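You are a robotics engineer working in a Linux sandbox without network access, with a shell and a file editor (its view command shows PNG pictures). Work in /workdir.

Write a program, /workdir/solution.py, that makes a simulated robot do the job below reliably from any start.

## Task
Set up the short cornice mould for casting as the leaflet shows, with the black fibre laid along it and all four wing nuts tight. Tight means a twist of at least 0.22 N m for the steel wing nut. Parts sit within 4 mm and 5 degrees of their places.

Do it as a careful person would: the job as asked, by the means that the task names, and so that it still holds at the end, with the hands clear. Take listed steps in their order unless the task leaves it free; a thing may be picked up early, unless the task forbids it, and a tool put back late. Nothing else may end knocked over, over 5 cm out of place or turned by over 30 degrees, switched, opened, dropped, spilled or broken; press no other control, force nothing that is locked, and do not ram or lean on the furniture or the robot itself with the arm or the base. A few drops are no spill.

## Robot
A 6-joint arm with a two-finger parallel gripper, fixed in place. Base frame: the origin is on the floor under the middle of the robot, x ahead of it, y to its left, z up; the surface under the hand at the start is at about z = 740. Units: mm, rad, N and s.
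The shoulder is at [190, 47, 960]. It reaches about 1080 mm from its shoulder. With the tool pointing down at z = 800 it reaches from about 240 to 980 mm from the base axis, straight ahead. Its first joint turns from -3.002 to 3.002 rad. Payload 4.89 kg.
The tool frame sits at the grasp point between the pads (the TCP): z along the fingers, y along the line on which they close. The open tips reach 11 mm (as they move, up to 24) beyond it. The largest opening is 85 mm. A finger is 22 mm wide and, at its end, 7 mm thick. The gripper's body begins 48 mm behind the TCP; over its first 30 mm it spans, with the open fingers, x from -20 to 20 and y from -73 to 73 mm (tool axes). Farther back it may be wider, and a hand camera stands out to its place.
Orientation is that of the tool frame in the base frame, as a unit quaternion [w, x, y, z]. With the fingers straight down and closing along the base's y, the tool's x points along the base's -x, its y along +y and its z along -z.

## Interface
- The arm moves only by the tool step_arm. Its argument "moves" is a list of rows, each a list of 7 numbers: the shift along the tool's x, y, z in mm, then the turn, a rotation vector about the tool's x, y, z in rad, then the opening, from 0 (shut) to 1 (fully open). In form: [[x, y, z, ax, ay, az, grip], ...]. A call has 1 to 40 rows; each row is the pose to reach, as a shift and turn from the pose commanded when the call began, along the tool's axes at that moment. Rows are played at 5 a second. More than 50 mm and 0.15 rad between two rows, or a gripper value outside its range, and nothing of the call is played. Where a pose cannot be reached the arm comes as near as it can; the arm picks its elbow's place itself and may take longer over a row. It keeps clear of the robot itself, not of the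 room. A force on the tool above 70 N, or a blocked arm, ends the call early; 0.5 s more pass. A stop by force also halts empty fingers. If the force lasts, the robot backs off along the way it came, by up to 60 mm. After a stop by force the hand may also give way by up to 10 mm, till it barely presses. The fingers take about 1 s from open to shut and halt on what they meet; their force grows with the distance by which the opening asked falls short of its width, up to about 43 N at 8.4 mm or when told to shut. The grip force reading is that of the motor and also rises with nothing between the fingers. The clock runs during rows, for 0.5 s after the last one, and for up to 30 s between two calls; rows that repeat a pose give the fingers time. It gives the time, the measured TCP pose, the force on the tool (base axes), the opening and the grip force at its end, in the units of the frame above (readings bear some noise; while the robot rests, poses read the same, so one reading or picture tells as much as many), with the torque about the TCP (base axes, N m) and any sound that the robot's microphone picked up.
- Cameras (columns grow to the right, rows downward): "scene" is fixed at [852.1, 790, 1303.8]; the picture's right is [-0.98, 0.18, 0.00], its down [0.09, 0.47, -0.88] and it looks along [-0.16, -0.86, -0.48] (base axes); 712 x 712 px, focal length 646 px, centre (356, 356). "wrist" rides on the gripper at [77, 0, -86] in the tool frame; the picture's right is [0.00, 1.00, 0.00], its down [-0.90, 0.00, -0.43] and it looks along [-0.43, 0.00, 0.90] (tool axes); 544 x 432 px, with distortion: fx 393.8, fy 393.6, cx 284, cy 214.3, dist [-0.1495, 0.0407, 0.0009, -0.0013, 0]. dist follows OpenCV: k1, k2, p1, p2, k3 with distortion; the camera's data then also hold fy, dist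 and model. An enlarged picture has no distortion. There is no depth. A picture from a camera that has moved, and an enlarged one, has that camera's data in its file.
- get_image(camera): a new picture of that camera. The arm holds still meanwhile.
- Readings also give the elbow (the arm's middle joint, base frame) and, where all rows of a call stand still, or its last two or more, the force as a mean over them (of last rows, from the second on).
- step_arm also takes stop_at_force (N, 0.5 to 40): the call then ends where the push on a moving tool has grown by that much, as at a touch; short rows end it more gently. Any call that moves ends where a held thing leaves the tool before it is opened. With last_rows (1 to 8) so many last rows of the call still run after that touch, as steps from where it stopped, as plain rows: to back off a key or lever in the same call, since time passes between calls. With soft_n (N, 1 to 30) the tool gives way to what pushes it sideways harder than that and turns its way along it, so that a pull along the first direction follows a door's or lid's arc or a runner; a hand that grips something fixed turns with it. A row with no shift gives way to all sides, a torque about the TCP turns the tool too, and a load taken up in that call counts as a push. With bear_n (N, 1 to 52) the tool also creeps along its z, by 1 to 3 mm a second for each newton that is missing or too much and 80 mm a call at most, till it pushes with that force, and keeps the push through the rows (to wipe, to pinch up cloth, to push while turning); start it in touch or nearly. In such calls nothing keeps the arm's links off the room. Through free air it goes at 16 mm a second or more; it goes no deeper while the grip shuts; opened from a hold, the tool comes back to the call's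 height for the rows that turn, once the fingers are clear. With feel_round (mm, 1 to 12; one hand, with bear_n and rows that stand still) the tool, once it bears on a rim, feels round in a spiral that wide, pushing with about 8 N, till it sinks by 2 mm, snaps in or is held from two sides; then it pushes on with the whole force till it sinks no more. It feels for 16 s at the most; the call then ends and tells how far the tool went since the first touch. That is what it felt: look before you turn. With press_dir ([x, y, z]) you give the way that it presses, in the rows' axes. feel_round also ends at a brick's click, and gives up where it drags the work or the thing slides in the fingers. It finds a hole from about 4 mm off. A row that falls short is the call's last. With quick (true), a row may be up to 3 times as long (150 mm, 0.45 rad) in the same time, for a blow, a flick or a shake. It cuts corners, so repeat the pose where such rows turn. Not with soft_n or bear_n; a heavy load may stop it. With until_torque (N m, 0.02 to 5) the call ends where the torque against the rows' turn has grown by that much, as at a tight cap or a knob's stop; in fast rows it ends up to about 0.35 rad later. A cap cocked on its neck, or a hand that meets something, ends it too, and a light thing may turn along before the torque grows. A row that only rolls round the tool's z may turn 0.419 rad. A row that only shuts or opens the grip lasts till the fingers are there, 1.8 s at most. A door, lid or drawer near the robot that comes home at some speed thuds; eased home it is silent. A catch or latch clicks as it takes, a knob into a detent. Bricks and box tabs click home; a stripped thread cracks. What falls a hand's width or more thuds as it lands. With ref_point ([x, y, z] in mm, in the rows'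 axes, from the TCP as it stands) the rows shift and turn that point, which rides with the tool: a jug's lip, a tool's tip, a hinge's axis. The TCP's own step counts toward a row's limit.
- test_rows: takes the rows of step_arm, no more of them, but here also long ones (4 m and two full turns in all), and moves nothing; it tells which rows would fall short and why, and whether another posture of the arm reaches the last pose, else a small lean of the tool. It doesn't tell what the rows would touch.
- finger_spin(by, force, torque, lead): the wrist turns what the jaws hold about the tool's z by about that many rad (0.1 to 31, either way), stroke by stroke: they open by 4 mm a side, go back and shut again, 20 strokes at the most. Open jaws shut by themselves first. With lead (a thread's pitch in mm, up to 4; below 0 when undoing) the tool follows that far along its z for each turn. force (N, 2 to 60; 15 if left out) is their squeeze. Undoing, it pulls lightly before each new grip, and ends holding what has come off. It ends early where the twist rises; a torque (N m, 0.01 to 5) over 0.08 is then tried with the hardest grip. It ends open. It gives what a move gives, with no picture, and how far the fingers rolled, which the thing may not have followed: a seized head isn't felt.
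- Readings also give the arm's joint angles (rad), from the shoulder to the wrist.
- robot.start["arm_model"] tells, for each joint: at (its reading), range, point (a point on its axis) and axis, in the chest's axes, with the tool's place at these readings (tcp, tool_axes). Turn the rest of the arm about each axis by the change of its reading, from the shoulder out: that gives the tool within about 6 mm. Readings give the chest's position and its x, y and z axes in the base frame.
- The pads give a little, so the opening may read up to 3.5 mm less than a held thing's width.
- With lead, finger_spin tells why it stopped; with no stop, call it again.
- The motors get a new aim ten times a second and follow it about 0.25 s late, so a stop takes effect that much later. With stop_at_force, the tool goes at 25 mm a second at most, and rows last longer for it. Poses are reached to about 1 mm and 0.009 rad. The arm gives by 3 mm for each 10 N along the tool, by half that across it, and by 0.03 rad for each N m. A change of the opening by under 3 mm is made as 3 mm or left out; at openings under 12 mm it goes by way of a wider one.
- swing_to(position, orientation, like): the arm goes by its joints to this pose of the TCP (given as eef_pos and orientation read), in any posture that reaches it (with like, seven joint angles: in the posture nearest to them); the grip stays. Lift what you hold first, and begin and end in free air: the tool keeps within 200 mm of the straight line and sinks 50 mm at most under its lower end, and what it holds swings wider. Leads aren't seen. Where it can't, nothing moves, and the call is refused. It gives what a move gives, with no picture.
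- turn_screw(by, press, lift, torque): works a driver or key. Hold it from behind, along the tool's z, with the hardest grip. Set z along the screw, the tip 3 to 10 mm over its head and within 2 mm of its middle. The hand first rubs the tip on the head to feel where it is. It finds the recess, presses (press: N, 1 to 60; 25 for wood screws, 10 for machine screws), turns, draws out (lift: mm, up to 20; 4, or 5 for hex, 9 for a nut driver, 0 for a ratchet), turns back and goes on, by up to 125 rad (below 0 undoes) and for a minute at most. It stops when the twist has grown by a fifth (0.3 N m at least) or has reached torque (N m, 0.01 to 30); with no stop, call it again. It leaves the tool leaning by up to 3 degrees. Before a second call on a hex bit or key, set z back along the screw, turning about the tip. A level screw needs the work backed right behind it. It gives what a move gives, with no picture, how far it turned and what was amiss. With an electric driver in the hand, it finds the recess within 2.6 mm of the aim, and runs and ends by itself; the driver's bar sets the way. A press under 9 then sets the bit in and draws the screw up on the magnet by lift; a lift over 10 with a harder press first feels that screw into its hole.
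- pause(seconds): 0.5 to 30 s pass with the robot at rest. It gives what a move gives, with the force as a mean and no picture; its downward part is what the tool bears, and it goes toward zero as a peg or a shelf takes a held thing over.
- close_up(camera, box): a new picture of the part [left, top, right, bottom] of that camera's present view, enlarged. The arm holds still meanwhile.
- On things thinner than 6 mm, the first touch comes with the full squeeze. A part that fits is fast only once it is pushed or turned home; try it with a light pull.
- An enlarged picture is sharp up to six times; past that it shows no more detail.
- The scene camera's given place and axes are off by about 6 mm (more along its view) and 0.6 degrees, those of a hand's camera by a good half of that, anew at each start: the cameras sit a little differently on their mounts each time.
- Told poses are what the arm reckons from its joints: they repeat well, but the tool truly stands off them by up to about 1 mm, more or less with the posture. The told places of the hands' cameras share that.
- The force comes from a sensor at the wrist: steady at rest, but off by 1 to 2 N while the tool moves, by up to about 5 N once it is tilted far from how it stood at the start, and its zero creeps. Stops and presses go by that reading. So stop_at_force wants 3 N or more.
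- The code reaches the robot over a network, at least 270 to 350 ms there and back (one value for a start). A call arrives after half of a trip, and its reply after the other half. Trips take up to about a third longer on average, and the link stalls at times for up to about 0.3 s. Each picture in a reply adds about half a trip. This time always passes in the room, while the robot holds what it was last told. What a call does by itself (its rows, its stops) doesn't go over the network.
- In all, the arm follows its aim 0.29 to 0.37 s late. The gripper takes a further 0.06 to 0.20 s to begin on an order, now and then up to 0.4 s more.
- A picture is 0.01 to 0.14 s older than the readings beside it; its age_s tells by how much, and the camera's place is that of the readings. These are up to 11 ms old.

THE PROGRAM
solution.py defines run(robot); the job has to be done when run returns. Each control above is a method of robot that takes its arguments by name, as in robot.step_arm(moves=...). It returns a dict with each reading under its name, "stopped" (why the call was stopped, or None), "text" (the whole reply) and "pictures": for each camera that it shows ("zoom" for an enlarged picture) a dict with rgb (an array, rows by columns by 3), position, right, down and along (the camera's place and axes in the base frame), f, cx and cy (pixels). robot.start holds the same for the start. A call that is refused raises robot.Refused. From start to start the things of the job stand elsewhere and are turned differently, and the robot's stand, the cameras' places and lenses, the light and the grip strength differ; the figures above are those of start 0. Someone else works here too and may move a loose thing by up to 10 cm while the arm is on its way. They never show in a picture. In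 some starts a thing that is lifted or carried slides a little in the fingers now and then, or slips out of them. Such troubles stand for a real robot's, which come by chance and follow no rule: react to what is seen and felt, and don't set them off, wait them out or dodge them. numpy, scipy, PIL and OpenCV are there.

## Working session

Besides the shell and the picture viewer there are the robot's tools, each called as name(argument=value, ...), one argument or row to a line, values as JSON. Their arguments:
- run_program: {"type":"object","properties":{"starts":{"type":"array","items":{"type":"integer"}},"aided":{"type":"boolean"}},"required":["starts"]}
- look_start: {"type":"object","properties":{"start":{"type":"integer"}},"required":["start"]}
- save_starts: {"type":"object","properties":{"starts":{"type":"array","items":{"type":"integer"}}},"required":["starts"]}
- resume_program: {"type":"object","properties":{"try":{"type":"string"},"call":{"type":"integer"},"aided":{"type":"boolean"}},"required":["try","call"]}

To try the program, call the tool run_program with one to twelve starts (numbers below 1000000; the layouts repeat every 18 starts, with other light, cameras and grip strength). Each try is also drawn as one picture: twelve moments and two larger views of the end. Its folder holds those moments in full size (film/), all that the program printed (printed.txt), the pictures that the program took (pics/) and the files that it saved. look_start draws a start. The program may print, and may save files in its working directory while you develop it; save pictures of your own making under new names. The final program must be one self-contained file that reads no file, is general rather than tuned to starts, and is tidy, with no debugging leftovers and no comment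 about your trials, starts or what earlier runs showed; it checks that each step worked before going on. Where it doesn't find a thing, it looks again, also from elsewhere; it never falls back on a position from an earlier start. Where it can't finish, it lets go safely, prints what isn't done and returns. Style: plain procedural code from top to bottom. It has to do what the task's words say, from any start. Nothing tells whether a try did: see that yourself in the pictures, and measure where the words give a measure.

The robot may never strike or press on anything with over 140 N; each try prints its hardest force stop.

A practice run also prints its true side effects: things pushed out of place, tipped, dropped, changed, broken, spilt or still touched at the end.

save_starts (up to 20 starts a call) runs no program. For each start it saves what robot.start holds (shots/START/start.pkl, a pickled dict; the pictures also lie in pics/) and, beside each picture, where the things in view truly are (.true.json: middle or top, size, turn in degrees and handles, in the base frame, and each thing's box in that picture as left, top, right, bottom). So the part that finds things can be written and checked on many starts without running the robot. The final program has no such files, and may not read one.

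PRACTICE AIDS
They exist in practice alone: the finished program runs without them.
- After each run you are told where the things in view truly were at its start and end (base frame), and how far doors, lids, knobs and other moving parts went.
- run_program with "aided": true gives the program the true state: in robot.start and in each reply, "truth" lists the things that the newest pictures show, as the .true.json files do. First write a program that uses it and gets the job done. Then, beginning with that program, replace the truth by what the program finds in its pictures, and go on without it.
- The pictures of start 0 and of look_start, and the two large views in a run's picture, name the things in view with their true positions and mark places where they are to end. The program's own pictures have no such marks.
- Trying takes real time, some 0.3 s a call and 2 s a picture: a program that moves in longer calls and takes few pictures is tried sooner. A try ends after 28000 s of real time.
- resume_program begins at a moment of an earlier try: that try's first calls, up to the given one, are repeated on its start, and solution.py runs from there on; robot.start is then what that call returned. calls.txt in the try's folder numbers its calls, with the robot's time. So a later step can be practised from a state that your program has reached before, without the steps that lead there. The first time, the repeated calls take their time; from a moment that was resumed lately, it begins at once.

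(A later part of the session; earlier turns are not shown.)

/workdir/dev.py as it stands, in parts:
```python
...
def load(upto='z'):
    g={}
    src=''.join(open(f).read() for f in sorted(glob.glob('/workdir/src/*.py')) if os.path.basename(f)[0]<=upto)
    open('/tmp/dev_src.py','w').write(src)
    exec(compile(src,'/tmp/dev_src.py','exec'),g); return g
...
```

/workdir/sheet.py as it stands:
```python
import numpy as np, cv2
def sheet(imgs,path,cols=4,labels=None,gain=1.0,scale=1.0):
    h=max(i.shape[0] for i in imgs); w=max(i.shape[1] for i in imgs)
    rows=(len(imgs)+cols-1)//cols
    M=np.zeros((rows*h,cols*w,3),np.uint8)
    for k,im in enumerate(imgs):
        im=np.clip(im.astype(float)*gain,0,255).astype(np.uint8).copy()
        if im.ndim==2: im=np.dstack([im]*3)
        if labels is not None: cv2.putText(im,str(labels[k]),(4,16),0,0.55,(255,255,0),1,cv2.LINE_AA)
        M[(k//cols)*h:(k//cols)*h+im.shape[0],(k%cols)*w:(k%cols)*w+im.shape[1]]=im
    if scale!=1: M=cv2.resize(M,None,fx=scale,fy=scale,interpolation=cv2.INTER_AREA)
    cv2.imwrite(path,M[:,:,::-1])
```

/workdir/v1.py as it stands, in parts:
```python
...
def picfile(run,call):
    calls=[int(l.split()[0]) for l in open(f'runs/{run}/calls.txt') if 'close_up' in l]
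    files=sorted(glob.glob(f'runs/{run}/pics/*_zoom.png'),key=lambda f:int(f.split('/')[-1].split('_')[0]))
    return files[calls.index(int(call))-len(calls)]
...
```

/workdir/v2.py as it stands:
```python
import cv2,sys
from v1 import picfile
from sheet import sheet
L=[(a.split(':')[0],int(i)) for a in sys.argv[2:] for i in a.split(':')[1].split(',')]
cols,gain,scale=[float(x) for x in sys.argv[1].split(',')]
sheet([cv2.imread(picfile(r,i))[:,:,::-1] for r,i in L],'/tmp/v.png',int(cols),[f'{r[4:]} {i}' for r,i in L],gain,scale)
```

run_program(
  starts=[186,187,188,189,190,191,192,193,194,195,196,197],
)

```text
start 186: the program ran to its end; ended at 1941 s after 968 calls; force stops 0; side effects: none; picture: runs/054_start186/film.png
truly, at the start (base frame, mm): green side rule middle [516.0, 120.0, 767.0], turned 89.0 degrees; red end stop middle [604.0, 406.0, 764.0], turned -101.0 degrees; pine lath middle [685.0, -95.0, 750.0], turned 0.0 degrees; blue bridge middle [891.0, 417.0, 755.0], turned -174.0 degrees; green side rule middle [583.0, 158.0, 767.0], turned -95.0 degrees; red end stop middle [627.0, 528.0, 764.0], turned -85.0 degrees; pine lath middle [781.0, -172.0, 750.0], turned -180.0 degrees; blue bridge middle [763.0, 452.0, 755.0], turned -90.0 degrees; fibre wad middle [533.0, 621.0, 749.0], turned -161.0 degrees; fibre wad middle [745.0, 640.0, 749.0], turned 28.0 degrees; fibre wad middle [815.0, 529.0, 749.0], turned 13.0 degrees; brass pin middle [590.0, -271.0, 763.0], turned -131.0 degrees; brass pin middle [552.0, -269.0, 763.0], turned 63.0 degrees; brass pin middle [872.0, 106.0, 763.0], turned -152.0 degrees; brass pin middle [900.0, -3.0, 763.0], turned 154.0 degrees; steel wing nut middle [894.0, -237.0, 748.0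], turned -96.0 degrees
truly, at the end (base frame, mm): green side rule middle [666.0, 151.0, 785.0], turned 90.0 degrees; red end stop middle [740.0, -6.0, 782.0], turned 90.0 degrees; pine lath middle [780.0, 152.0, 804.0], turned 90.0 degrees; blue bridge middle [739.0, 101.0, 815.0], turned -90.0 degrees; green side rule middle [814.0, 150.0, 785.0], turned -90.0 degrees; red end stop middle [739.0, 307.0, 782.0], turned 90.0 degrees; pine lath middle [698.0, 151.0, 804.0], turned -90.0 degrees; blue bridge middle [740.0, 200.0, 815.0], turned -90.0 degrees; fibre wad middle [740.0, 250.0, 799.0], turned -90.0 degrees; fibre wad middle [738.0, 50.0, 799.0], turned -91.0 degrees; fibre wad middle [740.0, 151.0, 799.0], turned -89.0 degrees; brass pin middle [719.0, 200.0, 820.0], turned -127.0 degrees; brass pin middle [719.0, 100.0, 820.0], turned -179.0 degrees; brass pin middle [759.0, 200.0, 820.0], turned -149.0 degrees; brass pin middle [759.0, 101.0, 820.0], turned 170.0 degrees; steel wing nut middle [814.0, 42.0, 809.0], turned -14.0 degrees
The mould is set up.

start 187: the program ran to its end; ended at 1788 s after 903 calls; force stops 0; side effects: none; picture: runs/054_start187/film.png
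truly, at the start (base frame, mm): green side rule middle [589.0, -93.0, 767.0], turned 44.0 degrees; red end stop middle [799.0, 14.0, 764.0], turned -132.0 degrees; pine lath middle [505.0, -367.0, 750.0], turned -49.0 degrees; blue bridge middle [998.0, -154.0, 755.0], turned -139.0 degrees; green side rule middle [621.0, -147.0, 767.0], turned -135.0 degrees; red end stop middle [863.0, 98.0, 764.0], turned 117.0 degrees; pine lath middle [488.0, -410.0, 750.0], turned -45.0 degrees; blue bridge middle [1089.0, -86.0, 755.0], turned 15.0 degrees; fibre wad middle [829.0, 192.0, 749.0], turned 145.0 degrees; fibre wad middle [1030.0, 136.0, 749.0], turned -12.0 degrees; fibre wad middle [983.0, -17.0, 749.0], turned -131.0 degrees; brass pin middle [300.0, -467.0, 763.0], turned 66.0 degrees; brass pin middle [706.0, -549.0, 763.0], turned -176.0 degrees; brass pin middle [575.0, -598.0, 763.0], turned 4.0 degrees; brass pin middle [407.0, -434.0, 763.0], turned 51.0 degrees; steel wing nut middle [318.0, -412.0, 748.0], turned -45.0 degrees
truly, at the end (base frame, mm): green side rule middle [789.0, -292.0, 785.0], turned -135.0 degrees; red end stop middle [625.0, -351.0, 782.0], turned -135.0 degrees; pine lath middle [709.0, -210.0, 804.0], turned 45.0 degrees; blue bridge middle [771.0, -204.0, 815.0], turned 45.0 degrees; green side rule middle [683.0, -187.0, 785.0], turned 45.0 degrees; red end stop middle [848.0, -129.0, 782.0], turned -135.0 degrees; pine lath middle [764.0, -270.0, 804.0], turned -135.0 degrees; blue bridge middle [700.0, -274.0, 815.0], turned -135.0 degrees; fibre wad middle [806.0, -169.0, 799.0], turned -136.0 degrees; fibre wad middle [665.0, -310.0, 799.0], turned -136.0 degrees; fibre wad middle [736.0, -240.0, 799.0], turned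 -135.0 degrees; brass pin middle [785.0, -219.0, 820.0], turned 85.0 degrees; brass pin middle [685.0, -260.0, 820.0], turned 137.0 degrees; brass pin middle [714.0, -288.0, 820.0], turned 135.0 degrees; brass pin middle [756.0, -190.0, 820.0], turned 64.0 degrees; steel wing nut middle [712.0, -369.0, 809.0], turned -41.0 degrees
The mould is set up.

start 188: the program ran to its end; ended at 2147 s after 1075 calls; force stops 0; side effects: none; picture: runs/054_start188/film.png
truly, at the start (base frame, mm): green side rule middle [502.0, -153.0, 767.0], turned 46.0 degrees; red end stop middle [726.0, 21.0, 764.0], turned 124.0 degrees; pine lath middle [430.0, -437.0, 750.0], turned -42.0 degrees; blue bridge middle [801.0, -88.0, 755.0], turned -143.0 degrees; green side rule middle [592.0, -195.0, 767.0], turned -136.0 degrees; red end stop middle [804.0, 192.0, 764.0], turned -46.0 degrees; pine lath middle [417.0, -481.0, 750.0], turned -45.0 degrees; blue bridge middle [861.0, 60.0, 755.0], turned -40.0 degrees; fibre wad middle [856.0, 158.0, 749.0], turned -154.0 degrees; fibre wad middle [1045.0, -167.0, 749.0], turned -108.0 degrees; fibre wad middle [1077.0, -42.0, 749.0], turned -53.0 degrees; brass pin middle [426.0, -552.0, 763.0], turned 9.0 degrees; brass pin middle [505.0, -738.0, 770.0], turned -81.0 degrees; brass pin middle [696.0, -518.0, 763.0], turned 171.0 degrees; brass pin middle [352.0, -564.0, 763.0], turned 62.0 degrees; steel wing nut middle [319.0, -613.0, 748.0], turned 3.0 degrees
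truly, at the end (base frame, mm): green side rule middle [718.0, -364.0, 785.0], turned -135.0 degrees; red end stop middle [555.0, -423.0, 782.0], turned 45.0 degrees; pine lath middle [637.0, -283.0, 804.0], turned 45.0 degrees; blue bridge middle [629.0, -346.0, 815.0], turned -135.0 degrees; green side rule middle [612.0, -258.0, 785.0], turned 45.0 degrees; red end stop middle [776.0, -200.0, 782.0], turned 45.0 degrees; pine lath middle [695.0, -340.0, 804.0], turned 45.0 degrees; blue bridge middle [699.0, -276.0, 815.0], turned -135.0 degrees; fibre wad middle [594.0, -383.0, 799.0], turned -136.0 degrees; fibre wad middle [664.0, -313.0, 799.0], turned -136.0 degrees; fibre wad middle [735.0, -242.0, 799.0], turned -136.0 degrees; brass pin middle [713.0, -289.0, 820.0], turned 85.0 degrees; brass pin middle [614.0, -331.0, 820.0], turned -61.0 degrees; brass pin middle [643.0, -361.0, 820.0], turned 148.0 degrees; brass pin middle [684.0, -262.0, 820.0], turned 133.0 degrees; steel wing nut middle [794.0, -287.0, 809.0], turned -32.0 degrees
The mould is set up.

start 189: the program ran to its end; ended at 2456 s after 1206 calls; force stops 0; side effects: none; picture: runs/054_start189/film.png
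truly, at the start (base frame, mm): green side rule middle [287.0, 458.0, 767.0], turned 137.0 degrees; red end stop middle [303.0, 863.0, 764.0], turned -33.0 degrees; pine lath middle [586.0, 369.0, 750.0], turned 46.0 degrees; blue bridge middle [292.0, 787.0, 755.0], turned -45.0 degrees; green side rule middle [327.0, 520.0, 767.0], turned -45.0 degrees; red end stop middle [128.0, 683.0, 764.0], turned 11.0 degrees; pine lath middle [629.0, 328.0, 750.0], turned 43.0 degrees; blue bridge middle [291.0, 739.0, 755.0], turned -46.0 degrees; fibre wad middle [-1.0, 789.0, 749.0], turned 27.0 degrees; fibre wad middle [149.0, 910.0, 749.0], turned -61.0 degrees; fibre wad middle [279.0, 985.0, 749.0], turned -106.0 degrees; brass pin middle [733.0, 374.0, 770.0], turned -127.0 degrees; brass pin middle [842.0, 526.0, 763.0], turned -80.0 degrees; brass pin middle [754.0, 605.0, 763.0], turned -175.0 degrees; brass pin middle [864.0, 477.0, 763.0], turned 80.0 degrees; steel wing nut middle [772.0, 234.0, 748.0], turned -32.0 degrees
truly, at the end (base frame, mm): green side rule middle [505.0, 646.0, 785.0], turned -45.0 degrees; red end stop middle [565.0, 483.0, 782.0], turned -45.0 degrees; pine lath middle [483.0, 622.0, 804.0], turned -45.0 degrees; blue bridge middle [417.0, 628.0, 815.0], turned 135.0 degrees; green side rule middle [401.0, 541.0, 785.0], turned 135.0 degrees; red end stop middle [342.0, 705.0, 782.0], turned 135.0 degrees; pine lath middle [426.0, 565.0, 806.0], turned -45.0 degrees; blue bridge middle [489.0, 558.0, 815.0], turned -45.0 degrees; fibre wad middle [456.0, 601.0, 799.0], turned -42.0 degrees; fibre wad middle [383.0, 664.0, 799.0], turned -46.0 degrees; fibre wad middle [523.0, 525.0, 799.0], turned -44.0 degrees; brass pin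 middle [425.0, 541.0, 803.0], turned -105.0 degrees; brass pin middle [432.0, 641.0, 820.0], turned 20.0 degrees; brass pin middle [504.0, 573.0, 820.0], turned -92.0 degrees; brass pin middle [403.0, 614.0, 820.0], turned 4.0 degrees; steel wing nut middle [582.0, 570.0, 809.0], turned 35.0 degrees
Not done: near right pin

start 190: the program ran to its end; ended at 1647 s after 863 calls; force stops 0; side effects: none; picture: runs/054_start190/film.png
truly, at the start (base frame, mm): green side rule middle [321.0, 418.0, 767.0], turned 134.0 degrees; red end stop middle [37.0, 835.0, 764.0], turned 130.0 degrees; pine lath middle [634.0, 358.0, 750.0], turned 43.0 degrees; blue bridge middle [335.0, 755.0, 755.0], turned -51.0 degrees; green side rule middle [402.0, 439.0, 767.0], turned -48.0 degrees; red end stop middle [199.0, 635.0, 764.0], turned -28.0 degrees; pine lath middle [636.0, 302.0, 750.0], turned 44.0 degrees; blue bridge middle [299.0, 813.0, 755.0], turned -46.0 degrees; fibre wad middle [92.0, 728.0, 749.0], turned 135.0 degrees; fibre wad middle [165.0, 785.0, 749.0], turned 123.0 degrees; fibre wad middle [214.0, 898.0, 749.0], turned -35.0 degrees; brass pin middle [723.0, 324.0, 763.0], turned 50.0 degrees; brass pin middle [937.0, 380.0, 763.0], turned 21.0 degrees; brass pin middle [655.0, 433.0, 757.0], turned -144.0 degrees; brass pin middle [850.0, 422.0, 763.0], turned 157.0 degrees; steel wing nut middle [668.0, 77.0, 748.0], turned 125.0 degrees
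truly, at the end (base frame, mm): green side rule middle [435.0, 506.0, 785.0], turned 135.0 degrees; red end stop middle [378.0, 670.0, 782.0], turned 135.0 degrees; pine lath middle [460.0, 530.0, 804.0], turned -45.0 degrees; blue bridge middle [523.0, 523.0, 815.0], turned -45.0 degrees; green side rule middle [541.0, 611.0, 785.0], turned -45.0 degrees; red end stop middle [600.0, 449.0, 782.0], turned -45.0 degrees; pine lath middle [518.0, 588.0, 804.0], turned -45.0 degrees; blue bridge middle [453.0, 595.0, 815.0], turned -45.0 degrees; fibre wad middle [558.0, 489.0, 799.0], turned -46.0 degrees; fibre wad middle [417.0, 630.0, 799.0], turned -46.0 degrees; fibre wad middle [487.0, 558.0, 799.0], turned -46.0 degrees; brass pin middle [439.0, 581.0, 820.0], turned 151.0 degrees; brass pin middle [537.0, 536.0, 820.0], turned 89.0 degrees; brass pin middle [509.0, 510.0, 820.0], turned 120.0 degrees; brass pin middle [466.0, 609.0, 820.0], turned -157.0 degrees; steel wing nut middle [512.0, 430.0, 809.0], turned 32.0 degrees
The mould is set up.

start 191: the program ran to its end; ended at 2080 s after 1034 calls; force stops 0; side effects: none; picture: runs/054_start191/film.png
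truly, at the start (base frame, mm): green side rule middle [335.0, 453.0, 767.0], turned 136.0 degrees; red end stop middle [189.0, 657.0, 764.0], turned -80.0 degrees; pine lath middle [670.0, 407.0, 750.0], turned 44.0 degrees; blue bridge middle [409.0, 833.0, 755.0], turned 122.0 degrees; green side rule middle [408.0, 461.0, 767.0], turned -46.0 degrees; red end stop middle [173.0, 882.0, 764.0], turned -153.0 degrees; pine lath middle [681.0, 351.0, 750.0], turned 43.0 degrees; blue bridge middle [363.0, 877.0, 755.0], turned -41.0 degrees; fibre wad middle [134.0, 752.0, 749.0], turned 160.0 degrees; fibre wad middle [25.0, 823.0, 749.0], turned 150.0 degrees; fibre wad middle [285.0, 966.0, 749.0], turned 165.0 degrees; brass pin middle [728.0, 549.0, 763.0], turned -172.0 degrees; brass pin middle [722.0, 603.0, 763.0], turned 55.0 degrees; brass pin middle [634.0, 226.0, 763.0], turned 60.0 degrees; brass pin middle [707.0, 320.0, 763.0], turned -112.0 degrees; steel wing nut middle [696.0, 244.0, 748.0], turned -94.0 degrees
truly, at the end (base frame, mm): green side rule middle [576.0, 647.0, 785.0], turned -45.0 degrees; red end stop middle [413.0, 706.0, 782.0], turned -45.0 degrees; pine lath middle [552.0, 624.0, 804.0], turned 135.0 degrees; blue bridge middle [487.0, 628.0, 815.0], turned -45.0 degrees; green side rule middle [471.0, 541.0, 785.0], turned 135.0 degrees; red end stop middle [635.0, 484.0, 782.0], turned 135.0 degrees; pine lath middle [495.0, 567.0, 804.0], turned -45.0 degrees; blue bridge middle [559.0, 558.0, 815.0], turned -45.0 degrees; fibre wad middle [524.0, 594.0, 799.0], turned -46.0 degrees; fibre wad middle [594.0, 522.0, 799.0], turned -44.0 degrees; fibre wad middle [453.0, 663.0, 799.0], turned -44.0 degrees; brass pin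 middle [545.0, 543.0, 820.0], turned 46.0 degrees; brass pin middle [501.0, 642.0, 820.0], turned 99.0 degrees; brass pin middle [473.0, 613.0, 820.0], turned -140.0 degrees; brass pin middle [573.0, 571.0, 820.0], turned 1.0 degrees; steel wing nut middle [547.0, 465.0, 809.0], turned 28.0 degrees
The mould is set up.

start 192: the program ran to its end; ended at 1520 s after 820 calls; force stops 0; side effects: none; picture: runs/054_start192/film.png
truly, at the start (base frame, mm): green side rule middle [430.0, -310.0, 767.0], turned 50.0 degrees; red end stop middle [665.0, -145.0, 764.0], turned -161.0 degrees; pine lath middle [368.0, -569.0, 750.0], turned -52.0 degrees; blue bridge middle [724.0, -507.0, 755.0], turned -53.0 degrees; green side rule middle [515.0, -325.0, 767.0], turned -135.0 degrees; red end stop middle [834.0, 53.0, 764.0], turned 175.0 degrees; pine lath middle [347.0, -622.0, 750.0], turned -45.0 degrees; blue bridge middle [887.0, -224.0, 755.0], turned 32.0 degrees; fibre wad middle [871.0, -76.0, 749.0], turned 138.0 degrees; fibre wad middle [815.0, -279.0, 749.0], turned -28.0 degrees; fibre wad middle [732.0, -46.0, 749.0], turned 95.0 degrees; brass pin middle [455.0, -784.0, 763.0], turned -152.0 degrees; brass pin middle [593.0, -697.0, 763.0], turned 118.0 degrees; brass pin middle [600.0, -618.0, 763.0], turned 163.0 degrees; brass pin middle [283.0, -811.0, 763.0], turned 19.0 degrees; steel wing nut middle [244.0, -584.0, 748.0], turned -129.0 degrees
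truly, at the end (base frame, mm): green side rule middle [541.0, -400.0, 785.0], turned 45.0 degrees; red end stop middle [705.0, -343.0, 782.0], turned -135.0 degrees; pine lath middle [563.0, -425.0, 804.0], turned -135.0 degrees; blue bridge middle [558.0, -489.0, 815.0], turned -135.0 degrees; green side rule middle [646.0, -506.0, 785.0], turned -135.0 degrees; red end stop middle [482.0, -563.0, 782.0], turned 45.0 degrees; pine lath middle [623.0, -482.0, 804.0], turned -135.0 degrees; blue bridge middle [629.0, -418.0, 815.0], turned 45.0 degrees; fibre wad middle [522.0, -524.0, 799.0], turned -135.0 degrees; fibre wad middle [665.0, -382.0, 799.0], turned -135.0 degrees; fibre wad middle [594.0, -453.0, 799.0], turned -136.0 degrees; brass pin middle [572.0, -502.0, 820.0], turned 135.0 degrees; brass pin middle [614.0, -404.0, 820.0], turned 69.0 degrees; brass pin middle [545.0, -475.0, 820.0], turned -123.0 degrees; brass pin middle [643.0, -431.0, 820.0], turned 61.0 degrees; steel wing nut middle [465.0, -476.0, 809.0], turned -63.0 degrees
The mould is set up.

start 193: the program ran to its end; ended at 1715 s after 854 calls; force stops 0; side effects: none; picture: runs/054_start193/film.png
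truly, at the start (base frame, mm): green side rule middle [319.0, 481.0, 767.0], turned 131.0 degrees; red end stop middle [68.0, 793.0, 764.0], turned 6.0 degrees; pine lath middle [629.0, 424.0, 750.0], turned 45.0 degrees; blue bridge middle [397.0, 808.0, 757.0], turned -64.0 degrees; green side rule middle [389.0, 529.0, 767.0], turned -43.0 degrees; red end stop middle [241.0, 719.0, 764.0], turned 122.0 degrees; pine lath middle [653.0, 400.0, 750.0], turned 45.0 degrees; blue bridge middle [320.0, 915.0, 755.0], turned 77.0 degrees; fibre wad middle [162.0, 729.0, 749.0], turned -127.0 degrees; fibre wad middle [232.0, 841.0, 749.0], turned -130.0 degrees; fibre wad middle [135.0, 879.0, 749.0], turned 140.0 degrees; brass pin middle [653.0, 618.0, 763.0], turned 142.0 degrees; brass pin middle [712.0, 263.0, 763.0], turned 4.0 degrees; brass pin middle [879.0, 540.0, 763.0], turned 35.0 degrees; brass pin middle [763.0, 270.0, 763.0], turned -160.0 degrees; steel wing nut middle [605.0, 217.0, 748.0], turned -9.0 degrees
truly, at the end (base frame, mm): green side rule middle [541.0, 682.0, 785.0], turned -45.0 degrees; red end stop middle [599.0, 518.0, 782.0], turned -45.0 degrees; pine lath middle [459.0, 600.0, 804.0], turned 135.0 degrees; blue bridge middle [452.0, 663.0, 815.0], turned 136.0 degrees; green side rule middle [435.0, 576.0, 785.0], turned 135.0 degrees; red end stop middle [376.0, 740.0, 782.0], turned 135.0 degrees; pine lath middle [518.0, 656.0, 804.0], turned -45.0 degrees; blue bridge middle [523.0, 594.0, 815.0], turned 135.0 degrees; fibre wad middle [418.0, 700.0, 799.0], turned -46.0 degrees; fibre wad middle [559.0, 558.0, 799.0], turned -46.0 degrees; fibre wad middle [488.0, 630.0, 799.0], turned -44.0 degrees; brass pin middle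 [508.0, 580.0, 820.0], turned 162.0 degrees; brass pin middle [438.0, 648.0, 820.0], turned -132.0 degrees; brass pin middle [537.0, 607.0, 820.0], turned -117.0 degrees; brass pin middle [466.0, 677.0, 820.0], turned -115.0 degrees; steel wing nut middle [464.0, 758.0, 809.0], turned 60.0 degrees
The mould is set up.

start 194: the program ran to its end; ended at 1687 s after 856 calls; force stops 0; side effects: none; picture: runs/054_start194/film.png
truly, at the start (base frame, mm): green side rule middle [456.0, -130.0, 767.0], turned 44.0 degrees; red end stop middle [638.0, -22.0, 764.0], turned -137.0 degrees; pine lath middle [365.0, -445.0, 750.0], turned -47.0 degrees; blue bridge middle [800.0, -188.0, 755.0], turned 42.0 degrees; green side rule middle [467.0, -242.0, 767.0], turned -137.0 degrees; red end stop middle [699.0, 41.0, 764.0], turned 88.0 degrees; pine lath middle [305.0, -462.0, 750.0], turned -44.0 degrees; blue bridge middle [815.0, -102.0, 755.0], turned -149.0 degrees; fibre wad middle [877.0, -15.0, 749.0], turned -166.0 degrees; fibre wad middle [1012.0, -202.0, 749.0], turned -21.0 degrees; fibre wad middle [909.0, 87.0, 749.0], turned -20.0 degrees; brass pin middle [649.0, -452.0, 763.0], turned 27.0 degrees; brass pin middle [565.0, -711.0, 763.0], turned -112.0 degrees; brass pin middle [440.0, -464.0, 763.0], turned 35.0 degrees; brass pin middle [278.0, -612.0, 763.0], turned -180.0 degrees; steel wing nut middle [210.0, -566.0, 748.0], turned 33.0 degrees
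truly, at the end (base frame, mm): green side rule middle [646.0, -364.0, 785.0], turned -135.0 degrees; red end stop middle [703.0, -199.0, 782.0], turned 45.0 degrees; pine lath middle [564.0, -282.0, 804.0], turned -135.0 degrees; blue bridge middle [557.0, -346.0, 815.0], turned 45.0 degrees; green side rule middle [541.0, -259.0, 785.0], turned 45.0 degrees; red end stop middle [482.0, -422.0, 782.0], turned 45.0 degrees; pine lath middle [622.0, -339.0, 804.0], turned 45.0 degrees; blue bridge middle [629.0, -277.0, 815.0], turned 45.0 degrees; fibre wad middle [666.0, -241.0, 799.0], turned -135.0 degrees; fibre wad middle [522.0, -381.0, 799.0], turned -135.0 degrees; fibre wad middle [595.0, -311.0, 799.0], turned -135.0 degrees; brass pin middle [614.0, -262.0, 820.0], turned 67.0 degrees; brass pin middle [643.0, -291.0, 820.0], turned -71.0 degrees; brass pin middle [543.0, -332.0, 820.0], turned 76.0 degrees; brass pin middle [571.0, -361.0, 820.0], turned -102.0 degrees; steel wing nut middle [465.0, -335.0, 809.0], turned -71.0 degrees
The mould is set up.

start 195: the program ran to its end; ended at 1575 s after 826 calls; force stops 0; side effects: none; picture: runs/054_start195/film.png
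truly, at the start (base frame, mm): green side rule middle [304.0, 428.0, 767.0], turned 134.0 degrees; red end stop middle [178.0, 648.0, 764.0], turned 165.0 degrees; pine lath middle [597.0, 381.0, 750.0], turned 45.0 degrees; blue bridge middle [322.0, 794.0, 755.0], turned -56.0 degrees; green side rule middle [367.0, 480.0, 767.0], turned -46.0 degrees; red end stop middle [117.0, 868.0, 764.0], turned -128.0 degrees; pine lath middle [626.0, 349.0, 750.0], turned 45.0 degrees; blue bridge middle [281.0, 891.0, 755.0], turned -44.0 degrees; fibre wad middle [229.0, 969.0, 749.0], turned 67.0 degrees; fibre wad middle [99.0, 763.0, 749.0], turned 5.0 degrees; fibre wad middle [9.0, 820.0, 749.0], turned -149.0 degrees; brass pin middle [700.0, 616.0, 763.0], turned -112.0 degrees; brass pin middle [817.0, 460.0, 763.0], turned -165.0 degrees; brass pin middle [744.0, 180.0, 763.0], turned 109.0 degrees; brass pin middle [748.0, 413.0, 763.0], turned 88.0 degrees; steel wing nut middle [547.0, 191.0, 748.0], turned -18.0 degrees
truly, at the end (base frame, mm): green side rule middle [505.0, 646.0, 785.0], turned -45.0 degrees; red end stop middle [341.0, 704.0, 782.0], turned -45.0 degrees; pine lath middle [424.0, 565.0, 804.0], turned 135.0 degrees; blue bridge middle [488.0, 558.0, 815.0], turned -45.0 degrees; green side rule middle [400.0, 541.0, 785.0], turned 135.0 degrees; red end stop middle [564.0, 482.0, 782.0], turned 135.0 degrees; pine lath middle [482.0, 622.0, 804.0], turned -45.0 degrees; blue bridge middle [418.0, 628.0, 815.0], turned 135.0 degrees; fibre wad middle [524.0, 523.0, 799.0], turned -45.0 degrees; fibre wad middle [453.0, 594.0, 799.0], turned -46.0 degrees; fibre wad middle [383.0, 666.0, 799.0], turned -46.0 degrees; brass pin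 middle [502.0, 573.0, 820.0], turned 173.0 degrees; brass pin middle [403.0, 614.0, 820.0], turned -119.0 degrees; brass pin middle [432.0, 642.0, 820.0], turned 148.0 degrees; brass pin middle [474.0, 544.0, 820.0], turned 172.0 degrees; steel wing nut middle [323.0, 618.0, 809.0], turned 62.0 degrees
The mould is set up.

start 196: the program ran to its end; ended at 1834 s after 912 calls; force stops 0; side effects: none; picture: runs/054_start196/film.png
truly, at the start (base frame, mm): green side rule middle [476.0, 110.0, 767.0], turned 90.0 degrees; red end stop middle [466.0, 476.0, 764.0], turned 162.0 degrees; pine lath middle [635.0, -95.0, 750.0], turned 0.0 degrees; blue bridge middle [736.0, 416.0, 755.0], turned 77.0 degrees; green side rule middle [541.0, 149.0, 767.0], turned -87.0 degrees; red end stop middle [767.0, 637.0, 764.0], turned -74.0 degrees; pine lath middle [835.0, -112.0, 750.0], turned -89.0 degrees; blue bridge middle [539.0, 368.0, 755.0], turned 93.0 degrees; fibre wad middle [556.0, 674.0, 749.0], turned -30.0 degrees; fibre wad middle [781.0, 548.0, 749.0], turned 139.0 degrees; fibre wad middle [669.0, 522.0, 749.0], turned -172.0 degrees; brass pin middle [567.0, -205.0, 763.0], turned 38.0 degrees; brass pin middle [475.0, -311.0, 763.0], turned 168.0 degrees; brass pin middle [702.0, -136.0, 763.0], turned -149.0 degrees; brass pin middle [539.0, -154.0, 763.0], turned -67.0 degrees; steel wing nut middle [651.0, -165.0, 748.0], turned -77.0 degrees
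truly, at the end (base frame, mm): green side rule middle [765.0, 150.0, 785.0], turned -90.0 degrees; red end stop middle [691.0, 306.0, 782.0], turned 90.0 degrees; pine lath middle [651.0, 150.0, 804.0], turned -90.0 degrees; blue bridge middle [689.0, 200.0, 815.0], turned -89.0 degrees; green side rule middle [615.0, 149.0, 785.0], turned 90.0 degrees; red end stop middle [692.0, -8.0, 782.0], turned -90.0 degrees; pine lath middle [732.0, 148.0, 804.0], turned -90.0 degrees; blue bridge middle [691.0, 100.0, 815.0], turned 90.0 degrees; fibre wad middle [690.0, 149.0, 799.0], turned -90.0 degrees; fibre wad middle [689.0, 49.0, 799.0], turned -90.0 degrees; fibre wad middle [690.0, 249.0, 799.0], turned -90.0 degrees; brass pin middle [669.0, 199.0, 820.0], turned 72.0 degrees; brass pin middle [671.0, 100.0, 820.0], turned -137.0 degrees; brass pin middle [711.0, 100.0, 820.0], turned -140.0 degrees; brass pin middle [709.0, 199.0, 820.0], turned -33.0 degrees; steel wing nut middle [616.0, 42.0, 809.0], turned -12.0 degrees
The mould is set up.

start 197: the program ran to its end; ended at 1691 s after 881 calls; force stops 0; side effects: none; picture: runs/054_start197/film.png
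truly, at the start (base frame, mm): green side rule middle [276.0, -376.0, 767.0], turned 47.0 degrees; red end stop middle [535.0, -238.0, 764.0], turned -129.0 degrees; pine lath middle [272.0, -672.0, 750.0], turned -43.0 degrees; blue bridge middle [669.0, -378.0, 755.0], turned -127.0 degrees; green side rule middle [350.0, -407.0, 767.0], turned -142.0 degrees; red end stop middle [599.0, -140.0, 764.0], turned -33.0 degrees; pine lath middle [266.0, -756.0, 750.0], turned 139.0 degrees; blue bridge middle [682.0, -326.0, 755.0], turned -135.0 degrees; fibre wad middle [861.0, -192.0, 749.0], turned 143.0 degrees; fibre wad middle [797.0, -296.0, 749.0], turned -59.0 degrees; fibre wad middle [701.0, -238.0, 749.0], turned -32.0 degrees; brass pin middle [-39.0, -806.0, 763.0], turned -179.0 degrees; brass pin middle [66.0, -759.0, 763.0], turned 176.0 degrees; brass pin middle [428.0, -730.0, 763.0], turned -108.0 degrees; brass pin middle [35.0, -708.0, 763.0], turned -148.0 degrees; steel wing nut middle [348.0, -938.0, 748.0], turned -33.0 degrees
truly, at the end (base frame, mm): green side rule middle [399.0, -470.0, 785.0], turned 45.0 degrees; red end stop middle [563.0, -413.0, 782.0], turned -135.0 degrees; pine lath middle [422.0, -494.0, 804.0], turned -135.0 degrees; blue bridge middle [417.0, -558.0, 815.0], turned -135.0 degrees; green side rule middle [506.0, -576.0, 785.0], turned -135.0 degrees; red end stop middle [340.0, -633.0, 782.0], turned -135.0 degrees; pine lath middle [482.0, -550.0, 804.0], turned -135.0 degrees; blue bridge middle [488.0, -488.0, 815.0], turned -135.0 degrees; fibre wad middle [382.0, -594.0, 799.0], turned -136.0 degrees; fibre wad middle [452.0, -524.0, 799.0], turned -135.0 degrees; fibre wad middle [523.0, -454.0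, 799.0], turned -134.0 degrees; brass pin middle [402.0, -544.0, 820.0], turned 138.0 degrees; brass pin middle [475.0, -474.0, 820.0], turned -145.0 degrees; brass pin middle [431.0, -572.0, 820.0], turned -91.0 degrees; brass pin middle [503.0, -502.0, 820.0], turned -99.0 degrees; steel wing nut middle [324.0, -547.0, 809.0], turned -80.0 degrees
The mould is set up.
```

```bash
cd /workdir && md5sum solution.py final_054.py && ls runs/054_start189 && cat runs/054_start189/printed.txt | tail -5 && ls runs/054_start189/pics | tail -5
```

```text
34a5274599da941bddb8cb82d2e3cc73  solution.py
34a5274599da941bddb8cb82d2e3cc73  final_054.py
calls.txt
film
film.png
pics
printed.txt
solution.py
Not done: near right pin
993_zoom.png
994_zoom.json
994_zoom.png
998_zoom.json
998_zoom.png
```

View /workdir/runs/054_start189/film.png

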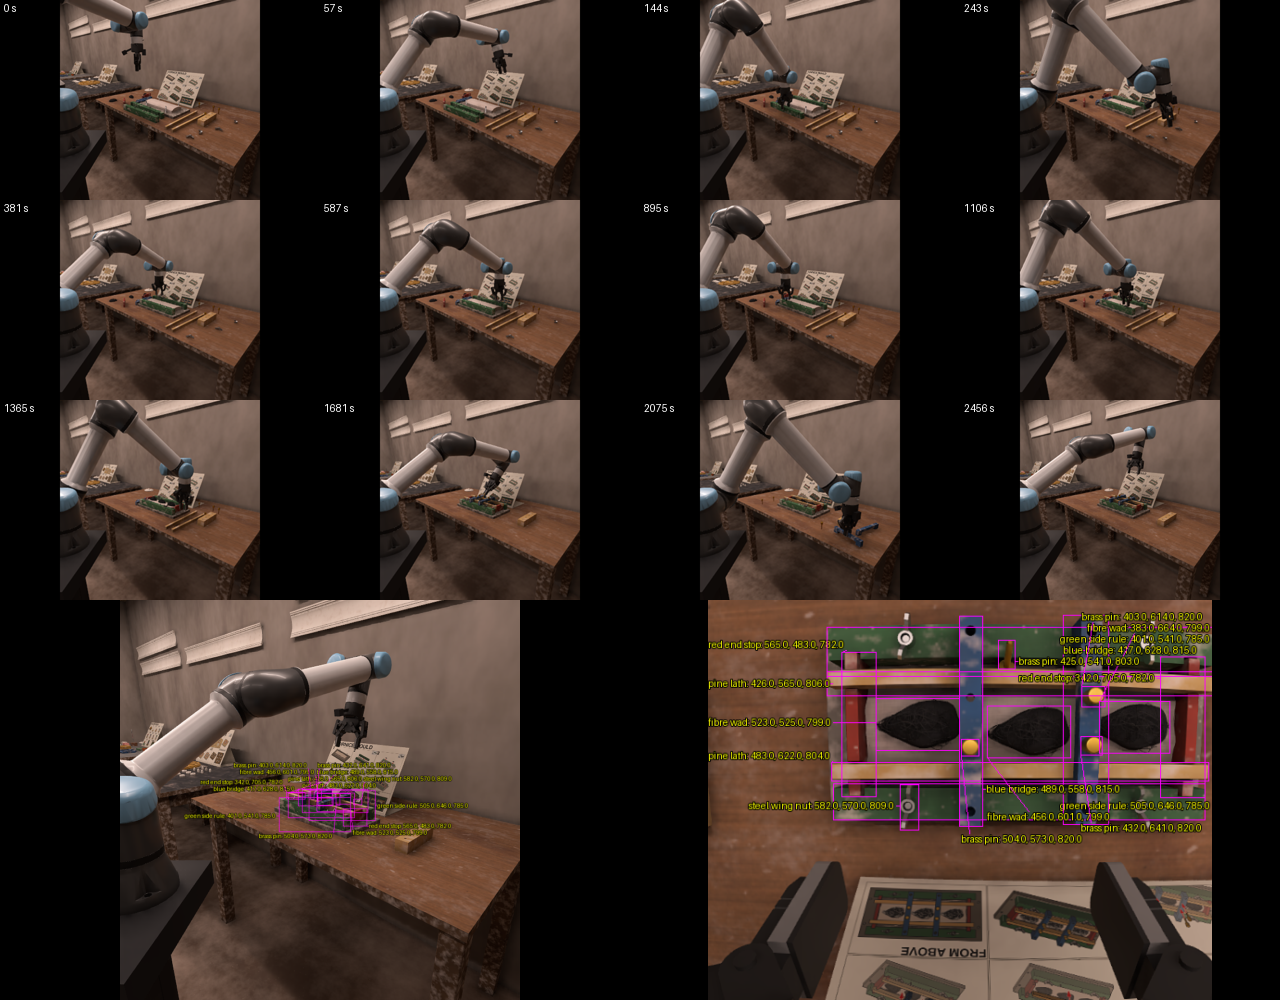

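```bash
cd /workdir && python3 - <<'EOF'
import re
L=[l.split() for l in open('runs/054_start189/calls.txt')]
print(L[0],len(L))
print(' '.join(f"{l[0]}:{l[1].split('.')[0]}" for l in L if 'close_up' in l and float(l[1])>1480))
EOF
cat v1.py
```

```text
['1', '4.3', 's', 'step_arm'] 1206
743:1485 745:1490 747:1492 751:1499 753:1502 755:1511 757:1514 758:1515 762:1521 765:1525 767:1533 769:1535 775:1547 777:1552 779:1561 781:1564 782:1565 788:1574 791:1578 793:1585 795:1588 800:1598 802:1601 804:1612 806:1615 807:1615 811:1622 814:1626 816:1632 818:1635 823:1645 825:1650 827:1658 829:1661 830:1661 835:1669 838:1673 840:1678 842:1681 849:1701 853:1708 855:1711 857:1716 859:1721 861:1726 863:1729 865:1734 867:1739 869:1744 871:1747 873:1751 875:1754 877:1759 879:1763 881:1768 883:1773 885:1776 887:1780 889:1784 891:1790 893:1795 895:1814 897:1818 898:1819 904:1828 907:1832 909:1838 911:1841 917:1851 919:1856 921:1861 923:1864 925:1869 927:1874 929:1881 931:1887 932:1887 936:1893 939:1897 941:1903 943:1906 949:1918 951:1922 953:1927 955:1930 957:1935 959:1940 961:1947 963:1952 964:1953 968:1959 971:1963 973:1969 975:1972 981:1983 983:1988 985:1993 987:1996 989:2001 991:2006 993:2015 994:2015 1000:2025 1002:2032 1004:2035 1011:2050 1012:2050 1020:2063 1022:2072 1024:2075 1030:2092 1038:2105 1040:2113 1042:2116 1049:2134 1051:2140 1052:2141 1054:2145 1056:2150 1058:2155 1060:2158 1062:2163 1064:2168 1066:2177 1072:2189 1074:2197 1076:2199 1078:2201 1085:2213 1087:2216 1089:2221 1090:2221 1097:2233 1099:2241 1101:2243 1105:2250 1107:2253 1109:2258 1110:2258 1118:2271 1120:2278 1122:2280 1127:2289 1129:2292 1131:2299 1133:2301 1134:2301 1141:2313 1144:2317 1146:2322 1148:2324 1153:2335 1155:2339 1157:2343 1159:2346 1160:2347 1166:2356 1169:2360 1171:2365 1173:2367 1178:2378 1180:2380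 1182:2385 1184:2388 1185:2389 1189:2395 1192:2399 1194:2405 1196:2407 1203:2421 1205:2423
import sys,cv2,glob
from sheet import sheet
def picfile(run,call):
    calls=[int(l.split()[0]) for l in open(f'runs/{run}/calls.txt') if 'close_up' in l]
    files=sorted(glob.glob(f'runs/{run}/pics/*_zoom.png'),key=lambda f:int(f.split('/')[-1].split('_')[0]))
    return files[calls.index(int(call))-len(calls)]
if __name__=='__main__':
    run=sys.argv[1]; ids=sys.argv[2].split(','); cols=int(sys.argv[3]) if len(sys.argv)>3 else 3
    sheet([cv2.imread(picfile(run,i))[:,:,::-1] for i in ids],'/tmp/v.png',cols,ids,float(sys.argv[4]) if len(sys.argv)>4 else 1.6,float(sys.argv[5]) if len(sys.argv)>5 else 0.8)
```

```bash
cd /workdir && python3 v2.py 5,1.6,0.5 054_start189:829,835,838,840,842,849,853,857,863,869,875,881,887,891,893,895,897,904,917,929
```

```text
(no output)
```

View /tmp/v.png

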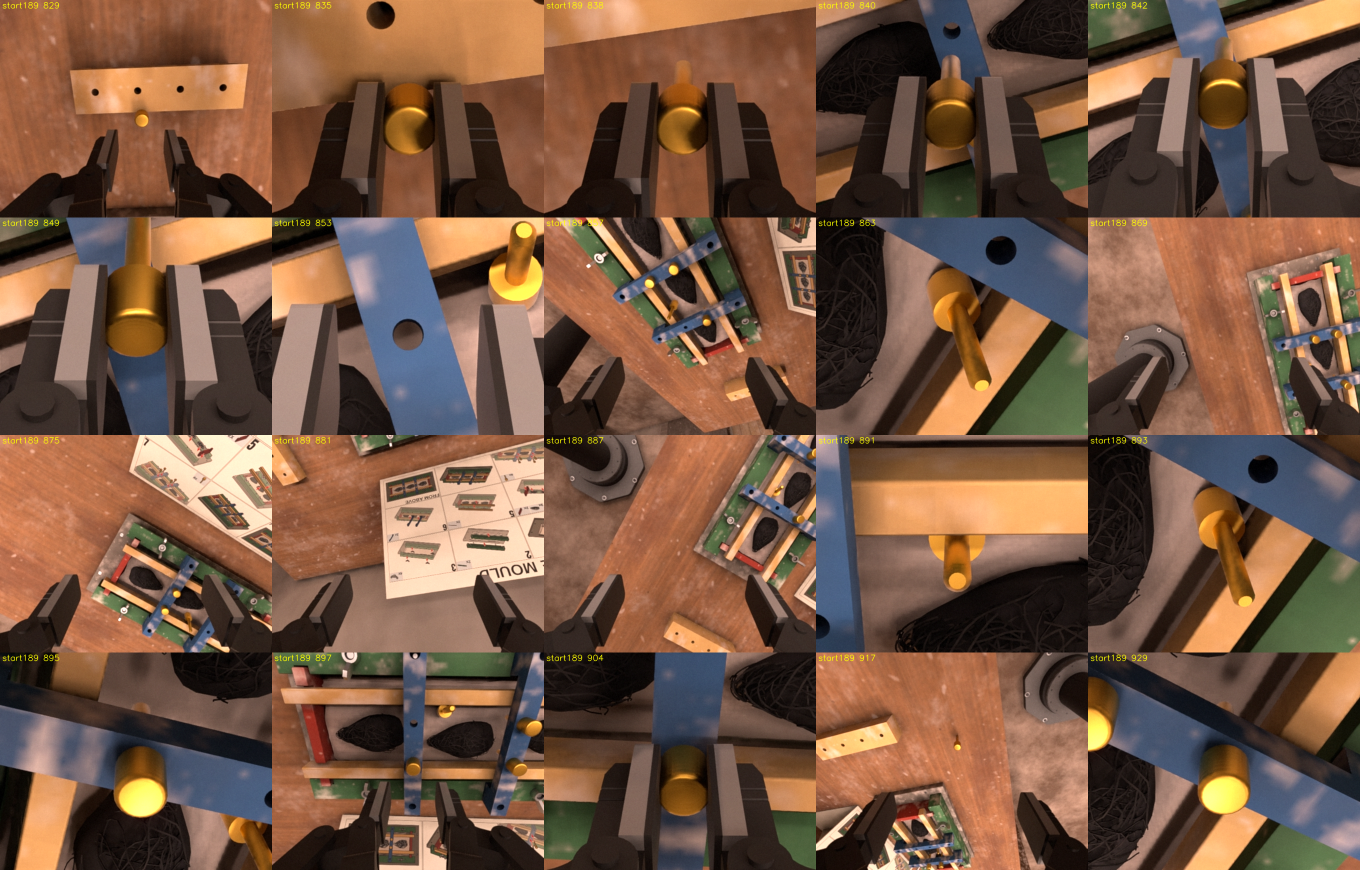

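```bash
cd /workdir && sed -n 828,856p runs/054_start189/calls.txt | tr '\n' ';' ; python3 - <<'EOF'
import json,numpy as np
from v1 import picfile
np.set_printoptions(precision=2,suppress=True)
for c in (830,835,838,840,842,849,853):
    j=json.load(open(picfile('054_start189',c).replace('.png','.json')))
    R=np.array([j['right'],j['down'],j['along']]).T
    M=np.array([[0,1,0],[-.9,0,-.43],[-.43,0,.9]]).T
    T=R@np.linalg.inv(M); p=np.array(j['position'])-T@[77,0,-86]
    print(c,p,'z',T[:,2],'y',T[:,1],round(j['f']))
EOF
python3 v2.py 3,1.5,0.9 054_start189:830,835,838,840,842,849
```

```text
828 1660.8 s step_arm;829 1661.2 s close_up;830 1661.6 s close_up;831 1663.5 s step_arm;832 1665.1 s step_arm;833 1667.1 s step_arm;834 1669.3 s step_arm;835 1669.6 s close_up;836 1671.7 s step_arm;837 1673.5 s step_arm;838 1673.8 s close_up;839 1678.3 s step_arm;840 1678.6 s close_up;841 1680.9 s step_arm;842 1681.2 s close_up;843 1682.9 s step_arm;844 1684.5 s step_arm;845 1686.2 s step_arm;846 1688.3 s step_arm;847 1699.8 s step_arm;848 1701.2 s step_arm;849 1701.5 s close_up;850 1704.4 s step_arm;851 1706.4 s step_arm;852 1708.6 s step_arm;853 1708.9 s close_up;854 1711.1 s step_arm;855 1711.4 s close_up;856 1715.8 s step_arm;830 [728.98 379.59 853.04] z [ 0.12 -0.13 -0.99] y [-0.74 -0.68  0.  ] 1801
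835 [728.87 378.08 805.59] z [ 0.17 -0.15 -0.98] y [-0.82 -0.58 -0.05] 1008
838 [729.   377.96 886.47] z [ 0.17 -0.15 -0.98] y [-0.82 -0.58 -0.05] 1008
840 [478.05 544.5  924.66] z [-0.15 -0.07 -0.99] y [-0.46  0.89  0.01] 1007
842 [482.89 547.46 891.83] z [-0.54 -0.27 -0.8 ] y [-0.46  0.89  0.01] 978
849 [479.91 546.09 876.37] z [-0.53 -0.27 -0.81] y [-0.46  0.89  0.  ] 1217
853 [491.56 552.07 903.86] z [-0.53 -0.27 -0.81] y [-0.46  0.89  0.  ] 1650
```

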